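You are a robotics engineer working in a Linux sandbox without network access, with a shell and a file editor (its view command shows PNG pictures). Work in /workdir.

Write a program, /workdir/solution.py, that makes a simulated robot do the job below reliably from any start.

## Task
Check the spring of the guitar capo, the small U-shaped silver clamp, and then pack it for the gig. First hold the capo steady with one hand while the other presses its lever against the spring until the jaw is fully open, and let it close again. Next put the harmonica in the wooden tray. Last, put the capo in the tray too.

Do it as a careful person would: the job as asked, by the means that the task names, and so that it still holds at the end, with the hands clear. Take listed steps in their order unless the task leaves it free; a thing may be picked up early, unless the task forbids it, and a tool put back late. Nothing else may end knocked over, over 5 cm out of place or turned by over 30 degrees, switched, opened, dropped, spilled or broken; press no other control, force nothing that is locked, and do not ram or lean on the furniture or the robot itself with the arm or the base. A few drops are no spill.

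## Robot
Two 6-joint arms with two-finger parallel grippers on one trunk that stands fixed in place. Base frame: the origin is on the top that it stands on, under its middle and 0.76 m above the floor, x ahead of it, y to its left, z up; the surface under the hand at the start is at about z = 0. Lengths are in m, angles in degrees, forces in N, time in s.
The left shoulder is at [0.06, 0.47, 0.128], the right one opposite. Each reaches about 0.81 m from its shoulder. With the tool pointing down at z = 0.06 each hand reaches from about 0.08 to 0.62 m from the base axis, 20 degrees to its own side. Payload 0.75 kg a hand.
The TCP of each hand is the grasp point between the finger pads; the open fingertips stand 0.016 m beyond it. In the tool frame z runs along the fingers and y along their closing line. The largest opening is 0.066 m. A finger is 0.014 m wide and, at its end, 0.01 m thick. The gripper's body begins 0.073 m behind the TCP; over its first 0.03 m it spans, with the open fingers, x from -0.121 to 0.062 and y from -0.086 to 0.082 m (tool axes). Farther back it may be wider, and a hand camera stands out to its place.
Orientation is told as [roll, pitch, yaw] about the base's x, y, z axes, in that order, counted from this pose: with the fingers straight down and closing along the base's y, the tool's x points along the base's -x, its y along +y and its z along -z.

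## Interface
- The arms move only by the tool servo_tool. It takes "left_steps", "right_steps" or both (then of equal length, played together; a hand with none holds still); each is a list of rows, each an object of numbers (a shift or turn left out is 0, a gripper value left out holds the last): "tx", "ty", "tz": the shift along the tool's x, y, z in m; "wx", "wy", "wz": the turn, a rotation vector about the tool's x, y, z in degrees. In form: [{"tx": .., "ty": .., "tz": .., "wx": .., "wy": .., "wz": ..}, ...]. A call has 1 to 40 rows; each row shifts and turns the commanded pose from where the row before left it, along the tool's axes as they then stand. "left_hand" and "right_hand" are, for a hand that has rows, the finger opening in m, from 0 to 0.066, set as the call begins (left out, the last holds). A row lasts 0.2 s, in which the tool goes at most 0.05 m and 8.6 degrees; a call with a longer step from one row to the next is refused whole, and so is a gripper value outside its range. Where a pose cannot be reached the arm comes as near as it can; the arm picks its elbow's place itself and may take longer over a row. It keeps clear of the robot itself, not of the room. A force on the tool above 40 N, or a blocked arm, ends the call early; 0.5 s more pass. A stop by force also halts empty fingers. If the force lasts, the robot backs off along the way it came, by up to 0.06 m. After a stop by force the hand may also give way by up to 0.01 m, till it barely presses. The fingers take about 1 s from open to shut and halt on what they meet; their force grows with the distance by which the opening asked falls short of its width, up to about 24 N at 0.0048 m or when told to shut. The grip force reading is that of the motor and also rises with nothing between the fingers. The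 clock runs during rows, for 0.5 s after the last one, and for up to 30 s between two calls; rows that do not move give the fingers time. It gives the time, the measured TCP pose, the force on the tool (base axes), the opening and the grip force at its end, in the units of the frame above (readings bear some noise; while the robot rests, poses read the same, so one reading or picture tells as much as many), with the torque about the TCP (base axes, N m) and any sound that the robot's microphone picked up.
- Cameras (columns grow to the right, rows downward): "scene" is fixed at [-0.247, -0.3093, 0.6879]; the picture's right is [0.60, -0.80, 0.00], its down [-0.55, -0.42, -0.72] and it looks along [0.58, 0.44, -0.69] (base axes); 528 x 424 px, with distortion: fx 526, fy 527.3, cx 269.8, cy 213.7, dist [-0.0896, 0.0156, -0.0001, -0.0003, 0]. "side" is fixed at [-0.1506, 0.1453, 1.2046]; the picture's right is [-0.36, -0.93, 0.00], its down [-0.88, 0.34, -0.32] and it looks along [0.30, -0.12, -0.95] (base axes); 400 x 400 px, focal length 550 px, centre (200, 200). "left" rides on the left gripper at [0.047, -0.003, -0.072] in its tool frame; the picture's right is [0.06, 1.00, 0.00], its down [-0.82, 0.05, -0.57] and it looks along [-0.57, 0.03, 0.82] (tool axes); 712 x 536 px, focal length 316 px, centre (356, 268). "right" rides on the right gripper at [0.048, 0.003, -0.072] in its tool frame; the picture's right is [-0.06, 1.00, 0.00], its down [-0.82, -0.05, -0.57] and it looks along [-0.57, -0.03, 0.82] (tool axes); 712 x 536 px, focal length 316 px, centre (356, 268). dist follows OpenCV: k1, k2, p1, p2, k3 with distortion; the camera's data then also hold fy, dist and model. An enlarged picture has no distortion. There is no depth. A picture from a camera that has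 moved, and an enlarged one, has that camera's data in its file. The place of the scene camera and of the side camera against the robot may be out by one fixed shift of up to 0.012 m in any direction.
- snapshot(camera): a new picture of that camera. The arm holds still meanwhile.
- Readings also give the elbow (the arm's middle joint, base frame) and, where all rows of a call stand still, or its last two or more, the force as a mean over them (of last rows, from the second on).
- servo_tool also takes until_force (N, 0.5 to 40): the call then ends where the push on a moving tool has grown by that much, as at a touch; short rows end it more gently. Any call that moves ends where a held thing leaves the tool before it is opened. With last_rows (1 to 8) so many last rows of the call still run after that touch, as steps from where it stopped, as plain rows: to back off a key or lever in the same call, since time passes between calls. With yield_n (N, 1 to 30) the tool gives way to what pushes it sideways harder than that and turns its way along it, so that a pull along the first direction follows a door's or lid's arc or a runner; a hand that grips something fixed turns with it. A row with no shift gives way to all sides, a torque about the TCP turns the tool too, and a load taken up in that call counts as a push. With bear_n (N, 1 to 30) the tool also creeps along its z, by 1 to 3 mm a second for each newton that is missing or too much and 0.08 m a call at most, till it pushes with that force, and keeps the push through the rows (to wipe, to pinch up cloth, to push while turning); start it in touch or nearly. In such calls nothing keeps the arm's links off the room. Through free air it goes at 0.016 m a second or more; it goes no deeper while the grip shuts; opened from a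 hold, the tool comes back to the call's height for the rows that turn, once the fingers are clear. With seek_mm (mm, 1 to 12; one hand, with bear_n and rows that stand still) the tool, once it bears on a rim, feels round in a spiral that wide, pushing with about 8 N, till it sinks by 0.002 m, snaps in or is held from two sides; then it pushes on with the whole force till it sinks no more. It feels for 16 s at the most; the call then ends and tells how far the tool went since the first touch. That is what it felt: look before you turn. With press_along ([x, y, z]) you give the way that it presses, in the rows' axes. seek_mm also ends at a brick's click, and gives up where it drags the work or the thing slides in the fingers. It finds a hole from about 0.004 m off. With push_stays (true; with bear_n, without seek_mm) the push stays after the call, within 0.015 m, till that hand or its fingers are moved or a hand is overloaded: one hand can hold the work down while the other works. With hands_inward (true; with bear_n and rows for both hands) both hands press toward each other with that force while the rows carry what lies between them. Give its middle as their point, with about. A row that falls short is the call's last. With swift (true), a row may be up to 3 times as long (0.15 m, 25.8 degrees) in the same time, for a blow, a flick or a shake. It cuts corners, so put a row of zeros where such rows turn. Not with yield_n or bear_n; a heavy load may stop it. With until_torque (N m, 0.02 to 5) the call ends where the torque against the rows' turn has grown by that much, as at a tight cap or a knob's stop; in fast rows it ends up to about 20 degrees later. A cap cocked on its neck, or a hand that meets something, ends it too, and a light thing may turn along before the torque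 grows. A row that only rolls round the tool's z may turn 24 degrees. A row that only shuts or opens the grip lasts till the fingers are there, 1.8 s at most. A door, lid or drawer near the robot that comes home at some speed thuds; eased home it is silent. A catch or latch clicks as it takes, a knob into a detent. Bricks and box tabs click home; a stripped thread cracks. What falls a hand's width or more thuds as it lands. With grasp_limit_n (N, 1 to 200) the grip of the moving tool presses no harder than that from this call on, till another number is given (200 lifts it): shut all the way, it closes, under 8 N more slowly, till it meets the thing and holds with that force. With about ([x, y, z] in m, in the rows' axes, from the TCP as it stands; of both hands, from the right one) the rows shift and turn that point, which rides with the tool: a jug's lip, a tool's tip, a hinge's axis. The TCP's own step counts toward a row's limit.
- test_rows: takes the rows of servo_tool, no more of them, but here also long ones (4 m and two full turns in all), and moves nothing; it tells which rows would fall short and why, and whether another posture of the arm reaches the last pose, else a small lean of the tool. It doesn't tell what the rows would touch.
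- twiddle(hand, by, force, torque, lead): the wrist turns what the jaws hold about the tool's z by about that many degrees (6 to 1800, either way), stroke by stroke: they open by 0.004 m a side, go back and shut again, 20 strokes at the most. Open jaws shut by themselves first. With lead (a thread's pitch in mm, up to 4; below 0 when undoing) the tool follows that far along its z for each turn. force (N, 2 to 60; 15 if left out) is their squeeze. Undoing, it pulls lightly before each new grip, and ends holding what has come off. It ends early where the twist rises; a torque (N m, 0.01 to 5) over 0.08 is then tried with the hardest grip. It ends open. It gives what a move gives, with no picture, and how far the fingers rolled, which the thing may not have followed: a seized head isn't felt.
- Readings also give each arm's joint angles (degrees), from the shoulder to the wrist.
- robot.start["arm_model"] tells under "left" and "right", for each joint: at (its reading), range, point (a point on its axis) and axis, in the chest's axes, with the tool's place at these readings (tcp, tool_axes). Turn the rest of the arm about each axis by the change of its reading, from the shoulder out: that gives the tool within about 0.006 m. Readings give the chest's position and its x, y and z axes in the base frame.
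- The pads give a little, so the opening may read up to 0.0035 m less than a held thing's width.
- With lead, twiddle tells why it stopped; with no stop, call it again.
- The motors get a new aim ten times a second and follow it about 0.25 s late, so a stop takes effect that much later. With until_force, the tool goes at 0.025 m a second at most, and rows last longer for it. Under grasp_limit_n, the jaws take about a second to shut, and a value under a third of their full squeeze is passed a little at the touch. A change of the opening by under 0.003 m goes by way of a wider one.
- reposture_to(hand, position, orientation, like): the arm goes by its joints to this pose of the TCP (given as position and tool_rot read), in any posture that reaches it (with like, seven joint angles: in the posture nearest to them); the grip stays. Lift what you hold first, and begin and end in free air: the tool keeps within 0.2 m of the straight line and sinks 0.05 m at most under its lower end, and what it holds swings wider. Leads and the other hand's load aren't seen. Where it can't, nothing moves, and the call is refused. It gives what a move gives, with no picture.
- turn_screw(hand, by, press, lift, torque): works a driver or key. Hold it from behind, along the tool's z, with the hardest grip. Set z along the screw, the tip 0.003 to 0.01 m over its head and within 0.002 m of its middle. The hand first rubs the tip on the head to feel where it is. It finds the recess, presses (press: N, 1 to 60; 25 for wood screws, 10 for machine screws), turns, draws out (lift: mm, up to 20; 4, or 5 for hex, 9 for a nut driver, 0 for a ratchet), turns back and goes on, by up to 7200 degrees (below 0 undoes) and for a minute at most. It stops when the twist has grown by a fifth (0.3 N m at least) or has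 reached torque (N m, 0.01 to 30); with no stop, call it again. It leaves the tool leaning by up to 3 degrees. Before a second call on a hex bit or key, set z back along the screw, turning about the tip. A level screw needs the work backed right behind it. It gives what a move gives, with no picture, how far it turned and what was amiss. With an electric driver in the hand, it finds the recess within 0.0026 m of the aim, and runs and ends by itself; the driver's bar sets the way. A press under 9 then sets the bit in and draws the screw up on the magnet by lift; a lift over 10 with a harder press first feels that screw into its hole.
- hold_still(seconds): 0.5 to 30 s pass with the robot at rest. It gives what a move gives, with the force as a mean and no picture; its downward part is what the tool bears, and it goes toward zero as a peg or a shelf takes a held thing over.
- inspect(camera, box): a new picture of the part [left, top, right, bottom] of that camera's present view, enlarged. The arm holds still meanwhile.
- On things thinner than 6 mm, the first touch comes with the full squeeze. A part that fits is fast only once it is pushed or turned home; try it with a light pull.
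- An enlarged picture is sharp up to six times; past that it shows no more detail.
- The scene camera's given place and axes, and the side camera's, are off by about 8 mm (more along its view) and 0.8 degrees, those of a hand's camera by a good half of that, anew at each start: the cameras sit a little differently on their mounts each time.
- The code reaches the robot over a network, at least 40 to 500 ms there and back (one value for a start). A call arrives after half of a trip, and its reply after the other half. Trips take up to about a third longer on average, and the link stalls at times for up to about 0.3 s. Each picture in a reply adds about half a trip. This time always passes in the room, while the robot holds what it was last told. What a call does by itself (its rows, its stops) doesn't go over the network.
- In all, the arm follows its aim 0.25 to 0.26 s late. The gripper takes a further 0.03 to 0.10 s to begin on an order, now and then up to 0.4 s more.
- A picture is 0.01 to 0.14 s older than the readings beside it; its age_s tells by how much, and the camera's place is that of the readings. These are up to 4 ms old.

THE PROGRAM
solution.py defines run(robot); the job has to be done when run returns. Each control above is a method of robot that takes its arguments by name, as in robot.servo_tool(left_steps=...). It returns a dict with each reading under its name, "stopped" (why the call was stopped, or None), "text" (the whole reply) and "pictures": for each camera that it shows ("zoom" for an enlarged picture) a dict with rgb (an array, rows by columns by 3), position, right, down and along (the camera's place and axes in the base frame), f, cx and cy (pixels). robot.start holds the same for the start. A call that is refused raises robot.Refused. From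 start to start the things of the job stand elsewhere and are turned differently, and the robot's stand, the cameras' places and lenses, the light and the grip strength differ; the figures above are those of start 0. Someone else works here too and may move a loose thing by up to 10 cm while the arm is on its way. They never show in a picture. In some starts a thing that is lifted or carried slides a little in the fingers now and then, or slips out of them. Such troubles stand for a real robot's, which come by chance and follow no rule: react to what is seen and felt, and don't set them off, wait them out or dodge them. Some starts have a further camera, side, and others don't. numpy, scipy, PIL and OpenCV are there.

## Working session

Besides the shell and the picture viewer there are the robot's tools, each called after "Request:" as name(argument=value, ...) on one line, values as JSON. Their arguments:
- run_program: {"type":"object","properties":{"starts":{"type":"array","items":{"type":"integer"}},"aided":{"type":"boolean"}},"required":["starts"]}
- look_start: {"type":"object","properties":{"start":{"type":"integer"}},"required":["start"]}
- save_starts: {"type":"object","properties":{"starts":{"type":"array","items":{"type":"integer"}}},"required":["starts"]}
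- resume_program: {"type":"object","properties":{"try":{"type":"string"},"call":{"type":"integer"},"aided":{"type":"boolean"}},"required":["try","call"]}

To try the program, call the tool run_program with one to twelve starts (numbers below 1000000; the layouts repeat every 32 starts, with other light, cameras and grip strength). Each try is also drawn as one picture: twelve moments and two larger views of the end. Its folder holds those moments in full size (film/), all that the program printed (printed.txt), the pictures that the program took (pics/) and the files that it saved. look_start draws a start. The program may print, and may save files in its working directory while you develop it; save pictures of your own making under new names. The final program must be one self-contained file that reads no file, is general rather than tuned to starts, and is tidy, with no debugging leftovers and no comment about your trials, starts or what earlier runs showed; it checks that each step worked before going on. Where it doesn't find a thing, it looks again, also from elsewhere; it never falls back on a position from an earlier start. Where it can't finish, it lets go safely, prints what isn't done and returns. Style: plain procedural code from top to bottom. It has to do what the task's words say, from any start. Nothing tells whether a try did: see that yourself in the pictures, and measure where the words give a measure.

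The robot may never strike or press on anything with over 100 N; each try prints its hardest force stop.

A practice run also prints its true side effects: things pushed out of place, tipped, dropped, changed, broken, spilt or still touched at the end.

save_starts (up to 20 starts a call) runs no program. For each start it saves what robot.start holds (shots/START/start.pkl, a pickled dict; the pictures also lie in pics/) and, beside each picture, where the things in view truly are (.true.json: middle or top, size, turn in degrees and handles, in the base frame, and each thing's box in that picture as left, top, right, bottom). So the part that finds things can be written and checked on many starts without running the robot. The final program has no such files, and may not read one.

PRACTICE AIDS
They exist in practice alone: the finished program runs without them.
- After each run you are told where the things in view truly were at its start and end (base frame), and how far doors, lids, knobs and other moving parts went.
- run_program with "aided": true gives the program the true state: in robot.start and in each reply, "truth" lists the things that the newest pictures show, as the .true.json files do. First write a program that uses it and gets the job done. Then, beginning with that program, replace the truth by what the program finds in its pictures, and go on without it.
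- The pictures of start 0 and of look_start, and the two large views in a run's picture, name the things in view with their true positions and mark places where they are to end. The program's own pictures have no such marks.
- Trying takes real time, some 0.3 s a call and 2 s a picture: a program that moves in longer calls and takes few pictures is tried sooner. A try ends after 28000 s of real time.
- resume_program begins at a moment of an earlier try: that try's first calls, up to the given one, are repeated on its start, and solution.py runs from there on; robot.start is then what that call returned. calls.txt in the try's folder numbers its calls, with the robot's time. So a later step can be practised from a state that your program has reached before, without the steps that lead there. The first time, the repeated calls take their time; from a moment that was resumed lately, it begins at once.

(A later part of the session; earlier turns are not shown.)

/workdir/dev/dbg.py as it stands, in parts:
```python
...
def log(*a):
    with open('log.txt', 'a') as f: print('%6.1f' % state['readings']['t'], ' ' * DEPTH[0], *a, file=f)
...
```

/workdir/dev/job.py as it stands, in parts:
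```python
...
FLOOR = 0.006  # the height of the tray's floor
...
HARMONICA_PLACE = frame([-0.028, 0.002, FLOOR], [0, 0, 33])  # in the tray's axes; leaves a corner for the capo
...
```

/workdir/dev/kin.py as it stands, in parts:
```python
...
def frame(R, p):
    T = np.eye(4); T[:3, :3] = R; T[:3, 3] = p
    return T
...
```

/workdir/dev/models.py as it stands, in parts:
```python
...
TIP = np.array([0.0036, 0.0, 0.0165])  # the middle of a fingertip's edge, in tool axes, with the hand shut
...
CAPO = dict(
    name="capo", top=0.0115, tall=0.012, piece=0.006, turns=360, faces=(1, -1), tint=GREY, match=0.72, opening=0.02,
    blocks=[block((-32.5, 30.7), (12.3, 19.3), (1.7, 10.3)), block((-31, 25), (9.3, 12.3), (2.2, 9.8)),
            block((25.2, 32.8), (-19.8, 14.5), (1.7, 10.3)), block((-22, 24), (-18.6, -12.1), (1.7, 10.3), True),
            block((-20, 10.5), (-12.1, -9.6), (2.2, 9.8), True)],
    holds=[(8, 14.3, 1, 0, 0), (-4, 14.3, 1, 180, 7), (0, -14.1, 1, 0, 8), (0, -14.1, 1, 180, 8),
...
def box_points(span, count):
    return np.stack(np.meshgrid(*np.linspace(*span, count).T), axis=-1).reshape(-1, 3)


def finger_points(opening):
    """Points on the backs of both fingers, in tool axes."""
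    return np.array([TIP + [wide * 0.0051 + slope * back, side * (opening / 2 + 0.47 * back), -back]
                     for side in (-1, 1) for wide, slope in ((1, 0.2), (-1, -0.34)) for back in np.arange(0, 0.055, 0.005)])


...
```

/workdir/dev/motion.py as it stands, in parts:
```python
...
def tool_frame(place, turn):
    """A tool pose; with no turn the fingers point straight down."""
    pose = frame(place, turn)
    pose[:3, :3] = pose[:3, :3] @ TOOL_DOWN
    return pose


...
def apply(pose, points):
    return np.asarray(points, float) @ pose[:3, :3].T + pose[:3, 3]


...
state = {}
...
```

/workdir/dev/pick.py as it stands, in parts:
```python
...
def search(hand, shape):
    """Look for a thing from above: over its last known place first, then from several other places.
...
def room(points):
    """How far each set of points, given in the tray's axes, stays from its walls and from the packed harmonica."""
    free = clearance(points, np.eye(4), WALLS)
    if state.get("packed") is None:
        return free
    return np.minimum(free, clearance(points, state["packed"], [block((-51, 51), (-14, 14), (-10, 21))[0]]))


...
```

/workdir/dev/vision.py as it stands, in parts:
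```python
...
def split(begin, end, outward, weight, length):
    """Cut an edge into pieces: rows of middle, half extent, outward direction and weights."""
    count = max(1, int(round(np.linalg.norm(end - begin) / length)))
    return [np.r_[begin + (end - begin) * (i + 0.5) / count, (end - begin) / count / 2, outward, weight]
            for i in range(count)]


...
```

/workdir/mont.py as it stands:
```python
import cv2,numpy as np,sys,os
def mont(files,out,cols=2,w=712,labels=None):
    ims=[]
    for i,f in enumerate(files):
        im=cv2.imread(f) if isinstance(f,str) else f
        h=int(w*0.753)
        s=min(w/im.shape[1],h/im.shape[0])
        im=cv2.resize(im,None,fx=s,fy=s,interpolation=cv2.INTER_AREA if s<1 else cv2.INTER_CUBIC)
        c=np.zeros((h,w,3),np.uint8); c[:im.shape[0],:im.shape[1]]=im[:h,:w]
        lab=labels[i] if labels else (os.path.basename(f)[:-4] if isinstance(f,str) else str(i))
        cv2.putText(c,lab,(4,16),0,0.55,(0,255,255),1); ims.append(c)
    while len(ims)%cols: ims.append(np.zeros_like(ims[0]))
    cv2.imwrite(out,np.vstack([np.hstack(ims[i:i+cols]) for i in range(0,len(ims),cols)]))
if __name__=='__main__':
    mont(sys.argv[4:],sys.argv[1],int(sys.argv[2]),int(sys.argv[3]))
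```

```bash
cd /workdir
for r in 036_start26 036_start27 036_start63 036_start38 036_start6; do grep -A3 "> tray_is_there left" runs/$r/log.txt | grep "FIT" | sed 's/  */ /g' | cut -c1-100; done; python - <<'E'
exec(open('lib.py').read())
state.update(right={},left={})
state['packed']=HARMONICA_PLACE
for flip in (1,-1):
  for gx in (11,):
    grip=tool_frame([gx/1e3,0.0143,0.002],[0,0,0])@frame(-TIP)
    points = np.vstack([apply(grip, finger_points(0.023))] + [box_points(span, 3) for span, _ in CAPO["blocks"]])*[1,flip,1]
    shifts = np.mgrid[-0.06:0.071:0.002, -0.036:0.037:0.002, FLOOR:1].reshape(3, -1).T
    for yaw in range(0,141,10):
        m=room(apply(frame(turn=[0, 0, yaw]), points) + shifts[:, None]); print(yaw,'%.0f'%(m.max()*1e3),np.round(shifts[m.argmax()][:2]*1e3),end='; ')
    print()
E
cat > t45.py <<'E'
import re,glob,numpy as np
for d in sorted(glob.glob('runs/03[356]_*')):
    last={};pick={};out=[]
    for l in open(d+'/log.txt'):
        r=re.search(r'move (\w+) \[(.*?)\] err \[(.*?)\]',l)
        if r: last[r[1]]=float(r[2].split()[2])+float(r[3].split()[2]);h=r[1]
        if '< come_down True' in l: pick[h]=last[h]
        r=re.search(r'TOUCH (\w+) \[(.*?)\] \[(.*?)\]',l)
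        if r: out.append('%s %.0f>%.0f(%.0f)'%(r[1][0],pick[r[1]],float(r[2].split()[2])+float(r[3].split()[2]),float(r[3].split()[2])))
    print(d[5:].replace('start',''),*out,end=' | ')
E
python t45.py
```

```text
 372.4 FIT 36 tray (169.6 46.3 1.4 | 0.6 2.5 3.9) jaw -0.0 m 1.00 s 0.31 TRUE [0.17, 0.03, 0.023] 0.
 204.1 FIT 21 tray (227.0 -19.3 0.6 | 0.6 -2.1 -4.2) jaw -0.0 m 1.00 s 0.36 TRUE [0.22, -0.02, 0.023
 204.1 FIT 21 tray (226.9 -19.4 0.8 | 0.2 -1.8 -4.0) jaw -0.0 m 1.00 s 0.36 TRUE [0.22, -0.02, 0.023
 207.0 FIT 22 tray (177.1 36.5 -1.5 | 1.1 -1.2 -2.8) jaw -0.0 m 1.00 s 0.36 TRUE [0.17, 0.03, 0.023]
 207.0 FIT 22 tray (177.0 36.4 -1.1 | 0.4 -1.0 -2.7) jaw -0.0 m 1.00 s 0.36 TRUE [0.17, 0.03, 0.023]
 254.0 FIT 26 tray (222.3 29.0 -0.6 | 0.4 -1.6 1.7) jaw -0.0 m 1.00 s 0.36 TRUE [0.22, 0.03, 0.023] 
 192.3 FIT 21 tray (222.4 30.0 0.2 | 0.2 -2.0 1.6) jaw -0.0 m 1.00 s 0.39 TRUE [0.22, 0.03, 0.023] 0
0 13 [ 46. -24.]; 10 13 [ 44. -20.]; 20 11 [ 44. -12.]; 30 9 [ 46. -22.]; 40 8 [ 44. -22.]; 50 9 [ 48. -20.]; 60 8 [ 50. -16.]; 70 9 [54. -8.]; 80 8 [58. -2.]; 90 9 [ 64. -16.]; 100 9 [ 62. -12.]; 110 9 [ 58. -12.]; 120 8 [ 56. -10.]; 130 10 [ 54. -10.]; 140 9 [ 54. -10.]; 
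0 9 [50. 14.]; 10 8 [48. -6.]; 20 8 [42. -6.]; 30 8 [ 32. -10.]; 40 9 [ 30. -10.]; 50 8 [ 30. -10.]; 60 8 [32. -6.]; 70 7 [34. -2.]; 80 6 [38.  0.]; 90 6 [42.  8.]; 100 6 [ 42. -22.]; 110 8 [ 42. -22.]; 120 9 [ 42. -20.]; 130 9 [ 44. -20.]; 140 9 [ 46. -20.]; 
033_10 l 24>32(-7) r 18>26(-8) | 033_12 r 18>24(-5) | 033_14 l 26>33(-9) r 18>27(-10) | 033_15 l 24>29(-11) r 17>25(-5) | 033_16 l 25>32(-5) r 14>19(-12) | 033_19 l 24>34(-10) r 16>25(-9) | 033_20 l 23>32(-12) r 19>26(-9) | 033_21 l 26>36(-5) r 16>21(-8) | 035_12 l 24>33(-8) r 18>28(-8) | 035_22 l 23>31(-10) r 15>21(-13) | 035_25 l 22>30(-13) r 15>23(-11) | 035_26 l 26>36(-6) r 17>26(-10) | 035_27 l 24>32(-9) r 16>25(-6) | 035_28 l 23>29(-8) r 17>28(-8) | 035_29 l 22>31(-8) r 16>26(-8) | 035_30 l 22>27(-11) r 16>23(-11) | 035_31 l 24>32(-10) r 18>34(-12) | 035_6 r 10>16(-19) l 25>37(-8) r 13>21(-26) | 036_26 l 26>35(-6) r 17>25(-10) | 036_27 l 26>34(-11) r 16>16(-12) | 036_31 r 18>16(-14) | 036_38 l 21>26(-11) r 11>20(-9) r 24>19(-10) | 036_6 l 23>30(-8) r 11>20(-17) r 18>34(-3) | 036_63 l 24>30(-11) r 18>31(-8) | 
```

```bash
cd /workdir && ls && wc -l dev/*.py dev_035/*.py
```

```text
E.pkl
corners.pkl
dev
dev_033
dev_035
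e1.py
e2.py
e3.py
e4.py
ed.py
lib.py
mk.sh
mont.py
pe.py
pics
pr.py
rep.py
runs
shots
solution.py
start0
summ.py
t1.py
t10.py
t11.py
t12.py
t13.py
t14.py
t15.py
t16.py
t2.py
t20.py
t21.py
t22.py
t23.py
t24.py
t25.py
t26.py
t27.py
t28.py
t3.py
t30.py
t31.py
t32.py
t33.py
t34.py
t35.py
t4.py
t40.py
t41.py
t42.py
t43.py
t44.py
t45.py
t5.py
t6.py
t7.py
t8.py
t9.py
tru.py
v.py
    42 dev/base.py
    86 dev/dbg.py
   123 dev/find.py
   295 dev/job.py
    45 dev/kin.py
    93 dev/models.py
   242 dev/motion.py
    15 dev/p1.py
    10 dev/p10.py
    22 dev/p11.py
    20 dev/p12.py
    38 dev/p13.py
    33 dev/p14.py
    35 dev/p2.py
    16 dev/p3.py
    29 dev/p4.py
    61 dev/p5.py
    30 dev/p6.py
    47 dev/p7.py
    35 dev/p8.py
     9 dev/p9.py
   169 dev/pick.py
    95 dev/vision.py
   100 dev/x.py
    42 dev_035/base.py
    85 dev_035/dbg.py
   122 dev_035/find.py
   274 dev_035/job.py
    45 dev_035/kin.py
    93 dev_035/models.py
   242 dev_035/motion.py
    15 dev_035/p1.py
    10 dev_035/p10.py
    22 dev_035/p11.py
    20 dev_035/p12.py
    38 dev_035/p13.py
    33 dev_035/p14.py
    35 dev_035/p2.py
    16 dev_035/p3.py
    29 dev_035/p4.py
    61 dev_035/p5.py
    30 dev_035/p6.py
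    47 dev_035/p7.py
    35 dev_035/p8.py
     9 dev_035/p9.py
   169 dev_035/pick.py
    95 dev_035/vision.py
   100 dev_035/x.py
  3357 total
```

```bash
cd /workdir && cat dev/motion.py dev/pick.py
```

```text
import cv2
import numpy as np
from scipy.ndimage import gaussian_filter1d, minimum_filter1d
from scipy.spatial.transform import Rotation

# ---------------------------------------------------------------- frames

TOOL_DOWN = np.diag([-1.0, 1.0, -1.0])


def frame(place=(0, 0, 0), turn=(0, 0, 0)):
    """A 4 x 4 pose from a place and [roll, pitch, yaw] in degrees."""
    pose = np.eye(4)
    pose[:3, :3] = Rotation.from_euler("xyz", turn, degrees=True).as_matrix()
    pose[:3, 3] = place
    return pose


def tool_frame(place, turn):
    """A tool pose; with no turn the fingers point straight down."""
    pose = frame(place, turn)
    pose[:3, :3] = pose[:3, :3] @ TOOL_DOWN
    return pose


def twist(vector):
    """The pose change for a shift (m) and a rotation vector (rad)."""
    pose = np.eye(4)
    pose[:3, :3] = cv2.Rodrigues(np.array(vector[3:6], float))[0]
    pose[:3, 3] = vector[:3]
    return pose


def untwist(pose):
    return np.r_[pose[:3, 3], Rotation.from_matrix(pose[:3, :3]).as_rotvec()]


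def apply(pose, points):
    return np.asarray(points, float) @ pose[:3, :3].T + pose[:3, 3]


def shifted(pose, shift):
    return frame(shift) @ pose


def turned(pose, point, rotation):
    """A pose turned about a point by a rotation vector (rad)."""
    return frame(point) @ twist(np.r_[0, 0, 0, rotation]) @ frame(-point) @ pose


def heading(pose):
    return np.degrees(np.arctan2(pose[1, 0], pose[0, 0]))


def mirror(pose):
    """The capo on its other face has a mirrored pose; this is that pose's mirroring of y, or no change."""
    return np.diag([1, np.sign(np.linalg.det(pose)), 1, 1])


def upright(pose):
    """A pose without its mirroring, as a hand can take it: the fingers are alike on both sides."""
    return pose @ mirror(pose)


inv = np.linalg.inv

# ---------------------------------------------------------------- arms

JOINTS = [0, 1, 3, 4, 5, 6]
WRIST = np.array([0.0, 0.0, -0.2])  # where the wrist's axes meet, in tool axes
# How far (degrees) a joint's command must lead it to overcome friction, either way.
LEAD_UP = np.array([0.12, 0.65, 0.30, 0.08, 0.08, 0.08])
LEAD_DOWN = np.array([-0.14, -1.35, -0.30, -0.08, -0.18, -0.08])
LEAD_STILL = (LEAD_UP + LEAD_DOWN) / 2  # with this lead a resting arm does not creep

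state = {}


def set_up(robot):
    state.clear()
    state.update(robot=robot, readings=robot.start, misses=[])
    chest = np.array(robot.start["chest position"])
    for hand in ("left", "right"):
        model = robot.start["arm_model"][hand]
        axes = np.array(model["axis"])[JOINTS]
        home = frame(chest + model["tcp"])
        home[:3, :3] = Rotation.from_matrix(np.transpose(model["tool_axes"])).as_matrix()
        state[hand] = dict(
            at=np.array(model["at"])[JOINTS],
            points=np.array(model["point"])[JOINTS] + chest, home=home,
            axes=axes / np.linalg.norm(axes, axis=1, keepdims=True), thing=None)
        state[hand]["command"] = joints(hand)


def reading(hand, name):
    return state["readings"][hand + "_" + name]


def tool(hand):
    return tool_frame(reading(hand, "position"), reading(hand, "tool_rot"))


def forward(hand, angles):
    """The tool pose and the Jacobian at these joint angles."""
    arm, pose, axes, points = state[hand], np.eye(4), [], []
    for axis, point, turn in zip(arm["axes"], arm["points"], np.radians(angles - arm["at"])):
        axes.append(pose[:3, :3] @ axis)
        points.append(apply(pose, point))
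        link = twist(np.r_[0, 0, 0, axis * turn])
        link[:3, 3] = point - link[:3, :3] @ point
        pose = pose @ link
    pose = pose @ arm["home"]
    return pose, np.c_[np.cross(axes, pose[:3, 3] - np.array(points)), axes].T


def inverse(hand, goal, angles):
    """The joint angles near the given ones that bring the tool nearest to the goal."""
    angles = np.array(angles, float)
    for _ in range(40):
        pose, jacobian = forward(hand, angles)
        error = np.r_[goal[:3, 3] - pose[:3, 3], untwist(goal @ inv(pose))[3:]]
        if np.abs(error).max() < 3e-5:
            break
        step = np.degrees(np.linalg.solve(jacobian.T @ jacobian + 1e-5 * np.eye(6), jacobian.T @ error))
        angles += step * min(1.0, 15 / np.abs(step).max())
    return angles


def joints(hand):
    return inverse(hand, tool(hand), np.array(reading(hand, "joint angles"))[JOINTS])


def posture(hand, goal):
    """The joint angles for a goal, with the wrist's roll taken within its own range."""
    seeds = [np.r_[joints(hand)[:5], roll] for roll in range(-165, 180, 30)]
    seed = max(seeds, key=lambda angles: np.sum(forward(hand, angles)[0][:3, :3] * goal[:3, :3]))
    angles = inverse(hand, goal, seed)
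    angles[5] = (angles[5] + 180) % 360 - 180
    return angles


def send(paths, opening=None):
    """Play joint commands, for one hand or both, as tool rows; False if the robot stopped on the way."""
    steps = {}
    for hand, commands in paths.items():
        poses = [forward(hand, angles)[0] for angles in [state[hand]["command"]] + commands]
        steps[hand] = np.array([untwist(inv(a) @ b) for a, b in zip(poses, poses[1:])]) * np.repeat([1, 180 / np.pi], 3)
    lengths = [np.linalg.norm(rows.reshape(-1, 2, 3), axis=2) / [0.045, 8] for rows in steps.values()]
    parts = np.max(lengths, axis=(0, 2)).astype(int) + 1
    for first in range(0, parts.sum(), 40):
        order = {}
        for hand, rows in steps.items():
            rows = np.repeat(rows / parts[:, None], parts, axis=0)[first:first + 40].tolist()
            order[hand + "_steps"] = [dict(zip(("tx", "ty", "tz", "wx", "wy", "wz"), row)) for row in rows]
            if opening is not None:
                order[hand + "_hand"] = float(opening)
        state["readings"] = state["robot"].servo_tool(**order)
        if state["readings"]["stopped"]:
            break
    for hand, commands in paths.items():
        state[hand]["command"] = joints(hand) if state["readings"]["stopped"] else commands[-1]
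    return not state["readings"]["stopped"]


def move(hand, goal, stride=0.025, opening=None):
    """Move the TCP in a straight line, each joint's command leading it by its friction."""
    arm, begin = state[hand], tool(hand)
    first, last = joints(hand), posture(hand, goal)
    span = max(np.linalg.norm(goal[:3, 3] - begin[:3, 3]) / stride, np.abs(last - first).max() / 6,
               np.degrees(np.linalg.norm(untwist(inv(begin) @ goal)[3:])) / 6)
    count = int(1.3 * span) + 2
    angles, lead, commands = first, arm["command"] - first, []
    low, high = np.minimum(lead, LEAD_DOWN), np.maximum(lead, LEAD_UP)
    for part in np.arange(1, count + 1) / count:
        part = part - 0.3 * np.sin(2 * np.pi * part) / (2 * np.pi)
        pose = forward(hand, first + part * (last - first))[0]
        pose[:3, 3] = begin[:3, 3] + part * (goal[:3, 3] - begin[:3, 3])
        ahead = inverse(hand, pose, angles)
        lead = np.clip(lead + 15 * (ahead - angles), low, high)
        angles = ahead
        commands.append(angles + lead)
    arrived = send({hand: commands + commands[-1:] * 2}, opening)
    if arrived:
        now = joints(hand)
        lead = np.where(np.abs(now - first) > 0.5, lead, arm["command"] - now)
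        arm["command"] = now + np.clip(lead, LEAD_DOWN, LEAD_UP)
    return arrived


def settle(hand, goal, within, stride=0.025, opening=None, tries=5):
    """Move to a goal, and correct until the readings show the tool there; False if something is in the way."""
    for _ in range(tries):
        if not move(hand, goal, stride, opening):
            return False
        error = tool(hand)[:3, 3] - goal[:3, 3]
        if error[2] > 0.003 and reading(hand, "ft_force")[2] > 15:
            move(hand, shifted(tool(hand), [0, 0, error[2]]))
            return False
        if np.linalg.norm(error) < within:
            break
    return True


def steady(hand):
    send({hand: [joints(hand) + LEAD_STILL] * 3})


def set_fingers(hand, opening):
    send({hand: [state[hand]["command"]] * 7}, opening)
    return reading(hand, "opening")


def shut(hand):
    """Shut the fingers, once more from a little apart if they stay slack; gives their opening."""
    for _ in range(3):
        width = set_fingers(hand, 0)
        if reading(hand, "finger_force") > 10:
            return width
        set_fingers(hand, width + 0.008)
    return set_fingers(hand, 0)


def touch_down(hand):
    """Creep straight down until what the hand holds bears lightly on something."""
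    before, rows = joints(hand), {hand + "_steps": [dict(tz=0.0)] * 18}
    state["readings"] = state["robot"].servo_tool(**rows, bear_n=3, press_along=(-tool(hand)[2, :3]).tolist())
    now = joints(hand)
    state[hand]["command"] = now + np.clip(15 * (now - before), LEAD_DOWN, LEAD_UP)


def within_reach(hand, goal):
    """The goal, leaned outward about the fingertips and rolled back as far as the arm's limits demand."""
    shoulder, tip = state[hand]["points"][1], apply(goal, TIP)
    axis = np.cross(tip - shoulder, [0, 0, 1])
    for lean in np.radians(np.arange(0, 50)):
        pose = turned(goal, tip, lean * axis / np.linalg.norm(axis))
        if np.linalg.norm(apply(pose, WRIST) - shoulder) < 0.588:
            break
    angles, roll = posture(hand, pose), joints(hand)[5]
    if abs(angles[5]) > 175 and abs(roll) > 165:
        angles[5] = roll * 2
    return forward(hand, np.r_[angles[:5], np.clip(angles[5], -171, 171)])[0]

# ---------------------------------------------------------------- picking up and setting down

LOOKOUTS = dict(
    capo=[(0.36, -0.12), (0.48, -0.12), (0.42, 0.02), (0.24, -0.12), (0.22, 0.04), (0.40, -0.28), (0.36, 0.14)],
    harmonica=[(0.21, 0.25), (0.11, 0.25), (0.33, 0.25), (0.21, 0.08), (0.40, 0.10), (0.24, 0.40)],
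    tray=[(0.20, 0.05), (0.20, 0.14), (0.20, -0.04), (0.30, 0.05)])
INWARD = dict(left=-90, right=90)  # the yaw at which a hand's camera looks toward the other arm
PARKED = dict(left=tool_frame([0.30, 0.32, 0.22], [0, 0, 0]), right=tool_frame([0.38, -0.24, 0.22], [0, 0, 0]))
BENCH = frame([0.42, -0.18, 0.0])  # free table in front of the right arm


def rise(hand, height):
    for _ in range(2):
        lack = height - tool(hand)[2, 3]
        if lack < 0.005 or move(hand, within_reach(hand, shifted(tool(hand), [0, 0, lack]))):
            return


def park(hand):
    rise(hand, 0.15)
    move(hand, PARKED[hand], stride=0.035)


def look_down(hand, x, y, yaw, height):
    """A picture from above that has a place in its upper half, which the fingers leave free."""
    rise(hand, 0.12)
    goal = frame([x, y, 0], [0, 0, yaw]) @ tool_frame([-0.03, 0, height], [0, 0, 0])
    move(hand, within_reach(hand, goal), stride=0.035, opening=None if holding(hand) else 0.066)
    return look_past(hand)


def search(hand, shape):
    """Look for a thing from above: over its last known place first, then from several other places.

    The first round takes only a clear match, and none where the hand has twice come down in vain."""
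    name = shape["name"]
    for margin, turn, misses in ((0.08, 0, state["misses"]), (0.0, 20, [])):
        for x, y in ([state[name][:2, 3]] if name in state else []) + LOOKOUTS[name]:
            view = look_down(hand, x, y, *((INWARD[hand] + turn, 0.25) if shape is TRAY else (turn, 0.23)))
            pose = spot(view, shape, (x, y), 0.22, margin=margin)
            if pose is not None and sum(np.linalg.norm(pose[:3, 3] - place) < 0.04 for place in misses) < 2:
                state[name] = pose
                return pose
    return None


def nearest_turn(pose, old):
    """Of a pose and the same turned half round, the one that is closer to an older one."""
    return pose if pose[:3, 0] @ old[:3, 0] > 0 else pose @ frame(turn=[0, 0, 180])


def room(points):
    """How far each set of points, given in the tray's axes, stays from its walls and from the packed harmonica."""
    free = clearance(points, np.eye(4), WALLS)
    if state.get("packed") is None:
        return free
    return np.minimum(free, clearance(points, state["packed"], [block((-51, 51), (-14, 14), (-10, 21))[0]]))


def choose_grip(hand, shape):
    """The tool's pose on a lying thing that is most upright, keeps the fingers off the tray and suits the wrist."""
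    pose, tray = state[shape["name"]], state.get("tray")
    if tray is not None and np.linalg.norm(pose[:3, 3] - tray[:3, 3]) < 0.25:
        seen = spot(look(hand), TRAY, tray[:2, 3], 0.04, tray)
        tray = tray if seen is None else nearest_turn(seen, tray)
    fingers, options = finger_points(shape["opening"] + 0.005), []
    for x, y, z, yaw, cost in shape["holds"]:
        for lean in range(-21, 22, 7):
            grip = tool_frame(np.array([x, y, z + 0.2 * abs(lean)]) / 1000, [lean, 0, yaw]) @ frame(-TIP)
            goal = within_reach(hand, upright(pose @ grip))
            slant = np.degrees(np.arcsin(goal[2, 1]))
            lack = 0 if tray is None else max(0, 0.008 - room(apply(inv(tray) @ goal, fingers)))
            strain = abs(posture(hand, goal)[5]) / 100
            options.append((cost + (slant / 10) ** 2 + (lean / 14) ** 2 + lack / 0.001 + strain, len(options), grip))
    return min(options)[2]


def come_down(hand, shape, grip):
    """Lower the open fingers around a lying thing in stages, looking again at each; False if it is lost."""
    name, opening = shape["name"], shape["opening"]
    for gap in (0.08, 0.03, 0.005):
        last, near = state[name], gap < 0.01
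        hover = within_reach(hand, shifted(upright(last @ grip), [0, 0, shape["tall"] + gap - apply(grip, TIP)[2]]))
        settle(hand, hover, 0.06 * opening if near else 0.004, opening=opening if near else 0.05)
        found = spot(look(hand), shape, last[:2, 3], 0.03, last)
        if found is None:
            state["misses"].append(last[:3, 3])
            return False
        state[name] = nearest_turn(found, last) if shape["turns"] < 360 else found
        change = inv(upright(last @ grip)) @ upright(state[name] @ grip)
        if abs(heading(change)) > 15 or np.linalg.norm(change[:3, 3]) > (0.01 if near else 0.035):
            return False
    goal = within_reach(hand, upright(state[name] @ grip))
    settle(hand, goal, 0.0015, stride=0.012, tries=2)
    return np.linalg.norm(tool(hand)[:3, 3] - goal[:3, 3]) < 0.009


def holding(hand):
    """Whether the fingers still have the thing; if it has slipped out, note where to look for it."""
    arm = state[hand]
    if arm["thing"] and reading(hand, "opening") < 0.004:
        state[arm["thing"]["name"]] = tool(hand) @ arm["held"]
        arm["thing"] = None
    return arm["thing"] is not None


def measure_held(hand):
    """Measure in a picture how the thing sits in the fingers."""
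    arm = state[hand]
    if not holding(hand):
        return False
    view, shape, fits = look(hand), dict(arm["thing"], tint=None), []
    for tilt in (0, -0.2, 0.2, -0.45, 0.45):
        pose, _, match, _ = best_fit(view, shape, [tool(hand) @ turned(arm["held"], TIP, [0, tilt, 0])],
                                     [0.005, 0.002, 0.003, 0.05, 0.08, 0.05, 1e-6])
        fits.append((match - 0.15 * abs(tilt), len(fits), pose))
    if max(fits)[0] > 0.7:
        arm["held"] = inv(tool(hand)) @ max(fits)[2]
    return holding(hand)


def pick_up(hand, shape):
    """Find a thing, grip it and lift it a little; nothing to do if the hand has it already."""
    name, opening = shape["name"], shape["opening"]
    for _ in range(8):
        if holding(hand):
            break
        if search(hand, shape) is None:
            return False
        grip = choose_grip(hand, shape)
        if not (come_down(hand, shape, grip) and 0.28 * opening < shut(hand) < 0.72 * opening):
            set_fingers(hand, opening)
            continue
        held = inv(tool(hand)) @ state[name]
        held = turned(held, TIP, np.cross(held[:3, 1], [0, np.sign(held[1, 1]), 0]))  # the pads square it up
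        state[hand].update(thing=shape, held=shifted(held, [0, -apply(held @ grip, TIP)[1], 0]))
        move(hand, within_reach(hand, shifted(tool(hand), [0, 0, 0.03])), stride=0.012)
        measure_held(hand)
    return holding(hand)


def tool_for(hand, place, height):
    """The tool pose that has the held thing level above a place, as far as a small tilt of the hand allows."""
    arm = state[hand]
    goal = place @ mirror(arm["held"]) @ inv(arm["held"])
    axis = np.cross(goal[:3, 2], [0, 0, -1])
    goal = turned(goal, apply(goal, TIP), axis * max(1 - np.radians(15) / (np.linalg.norm(axis) + 1e-9), 0))
    underside = np.vstack([box_points(span, 2) for span, _ in arm["thing"]["blocks"]]) * [1, 1, 0]
    sag = place[2, 3] - apply(within_reach(hand, goal) @ arm["held"], underside)[:, 2].min()
    return within_reach(hand, shifted(goal, [0, 0, height + sag]))


def carry(hand, place, height, within=0.005):
    """Bring the held thing over a place; False if it is lost on the way or something is in its way."""
    return holding(hand) and settle(hand, tool_for(hand, place, height), within, stride=0.018) and holding(hand)


def set_down(hand, place):
    """Lower the held thing onto a place, open the fingers a little and lift them away; keep it if it lands too high."""
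    arm, landed = state[hand], False
    if carry(hand, place, 0.009, 0.0025):
        touch_down(hand)
        landed = holding(hand) and tool(hand)[2, 3] < tool_for(hand, place, 0.015)[2, 3]
    if landed:
        state[arm["thing"]["name"]], arm["thing"] = place @ mirror(arm["held"]), None
        set_fingers(hand, reading(hand, "opening") + 0.009)
    rise(hand, 0.12)
    return landed
```

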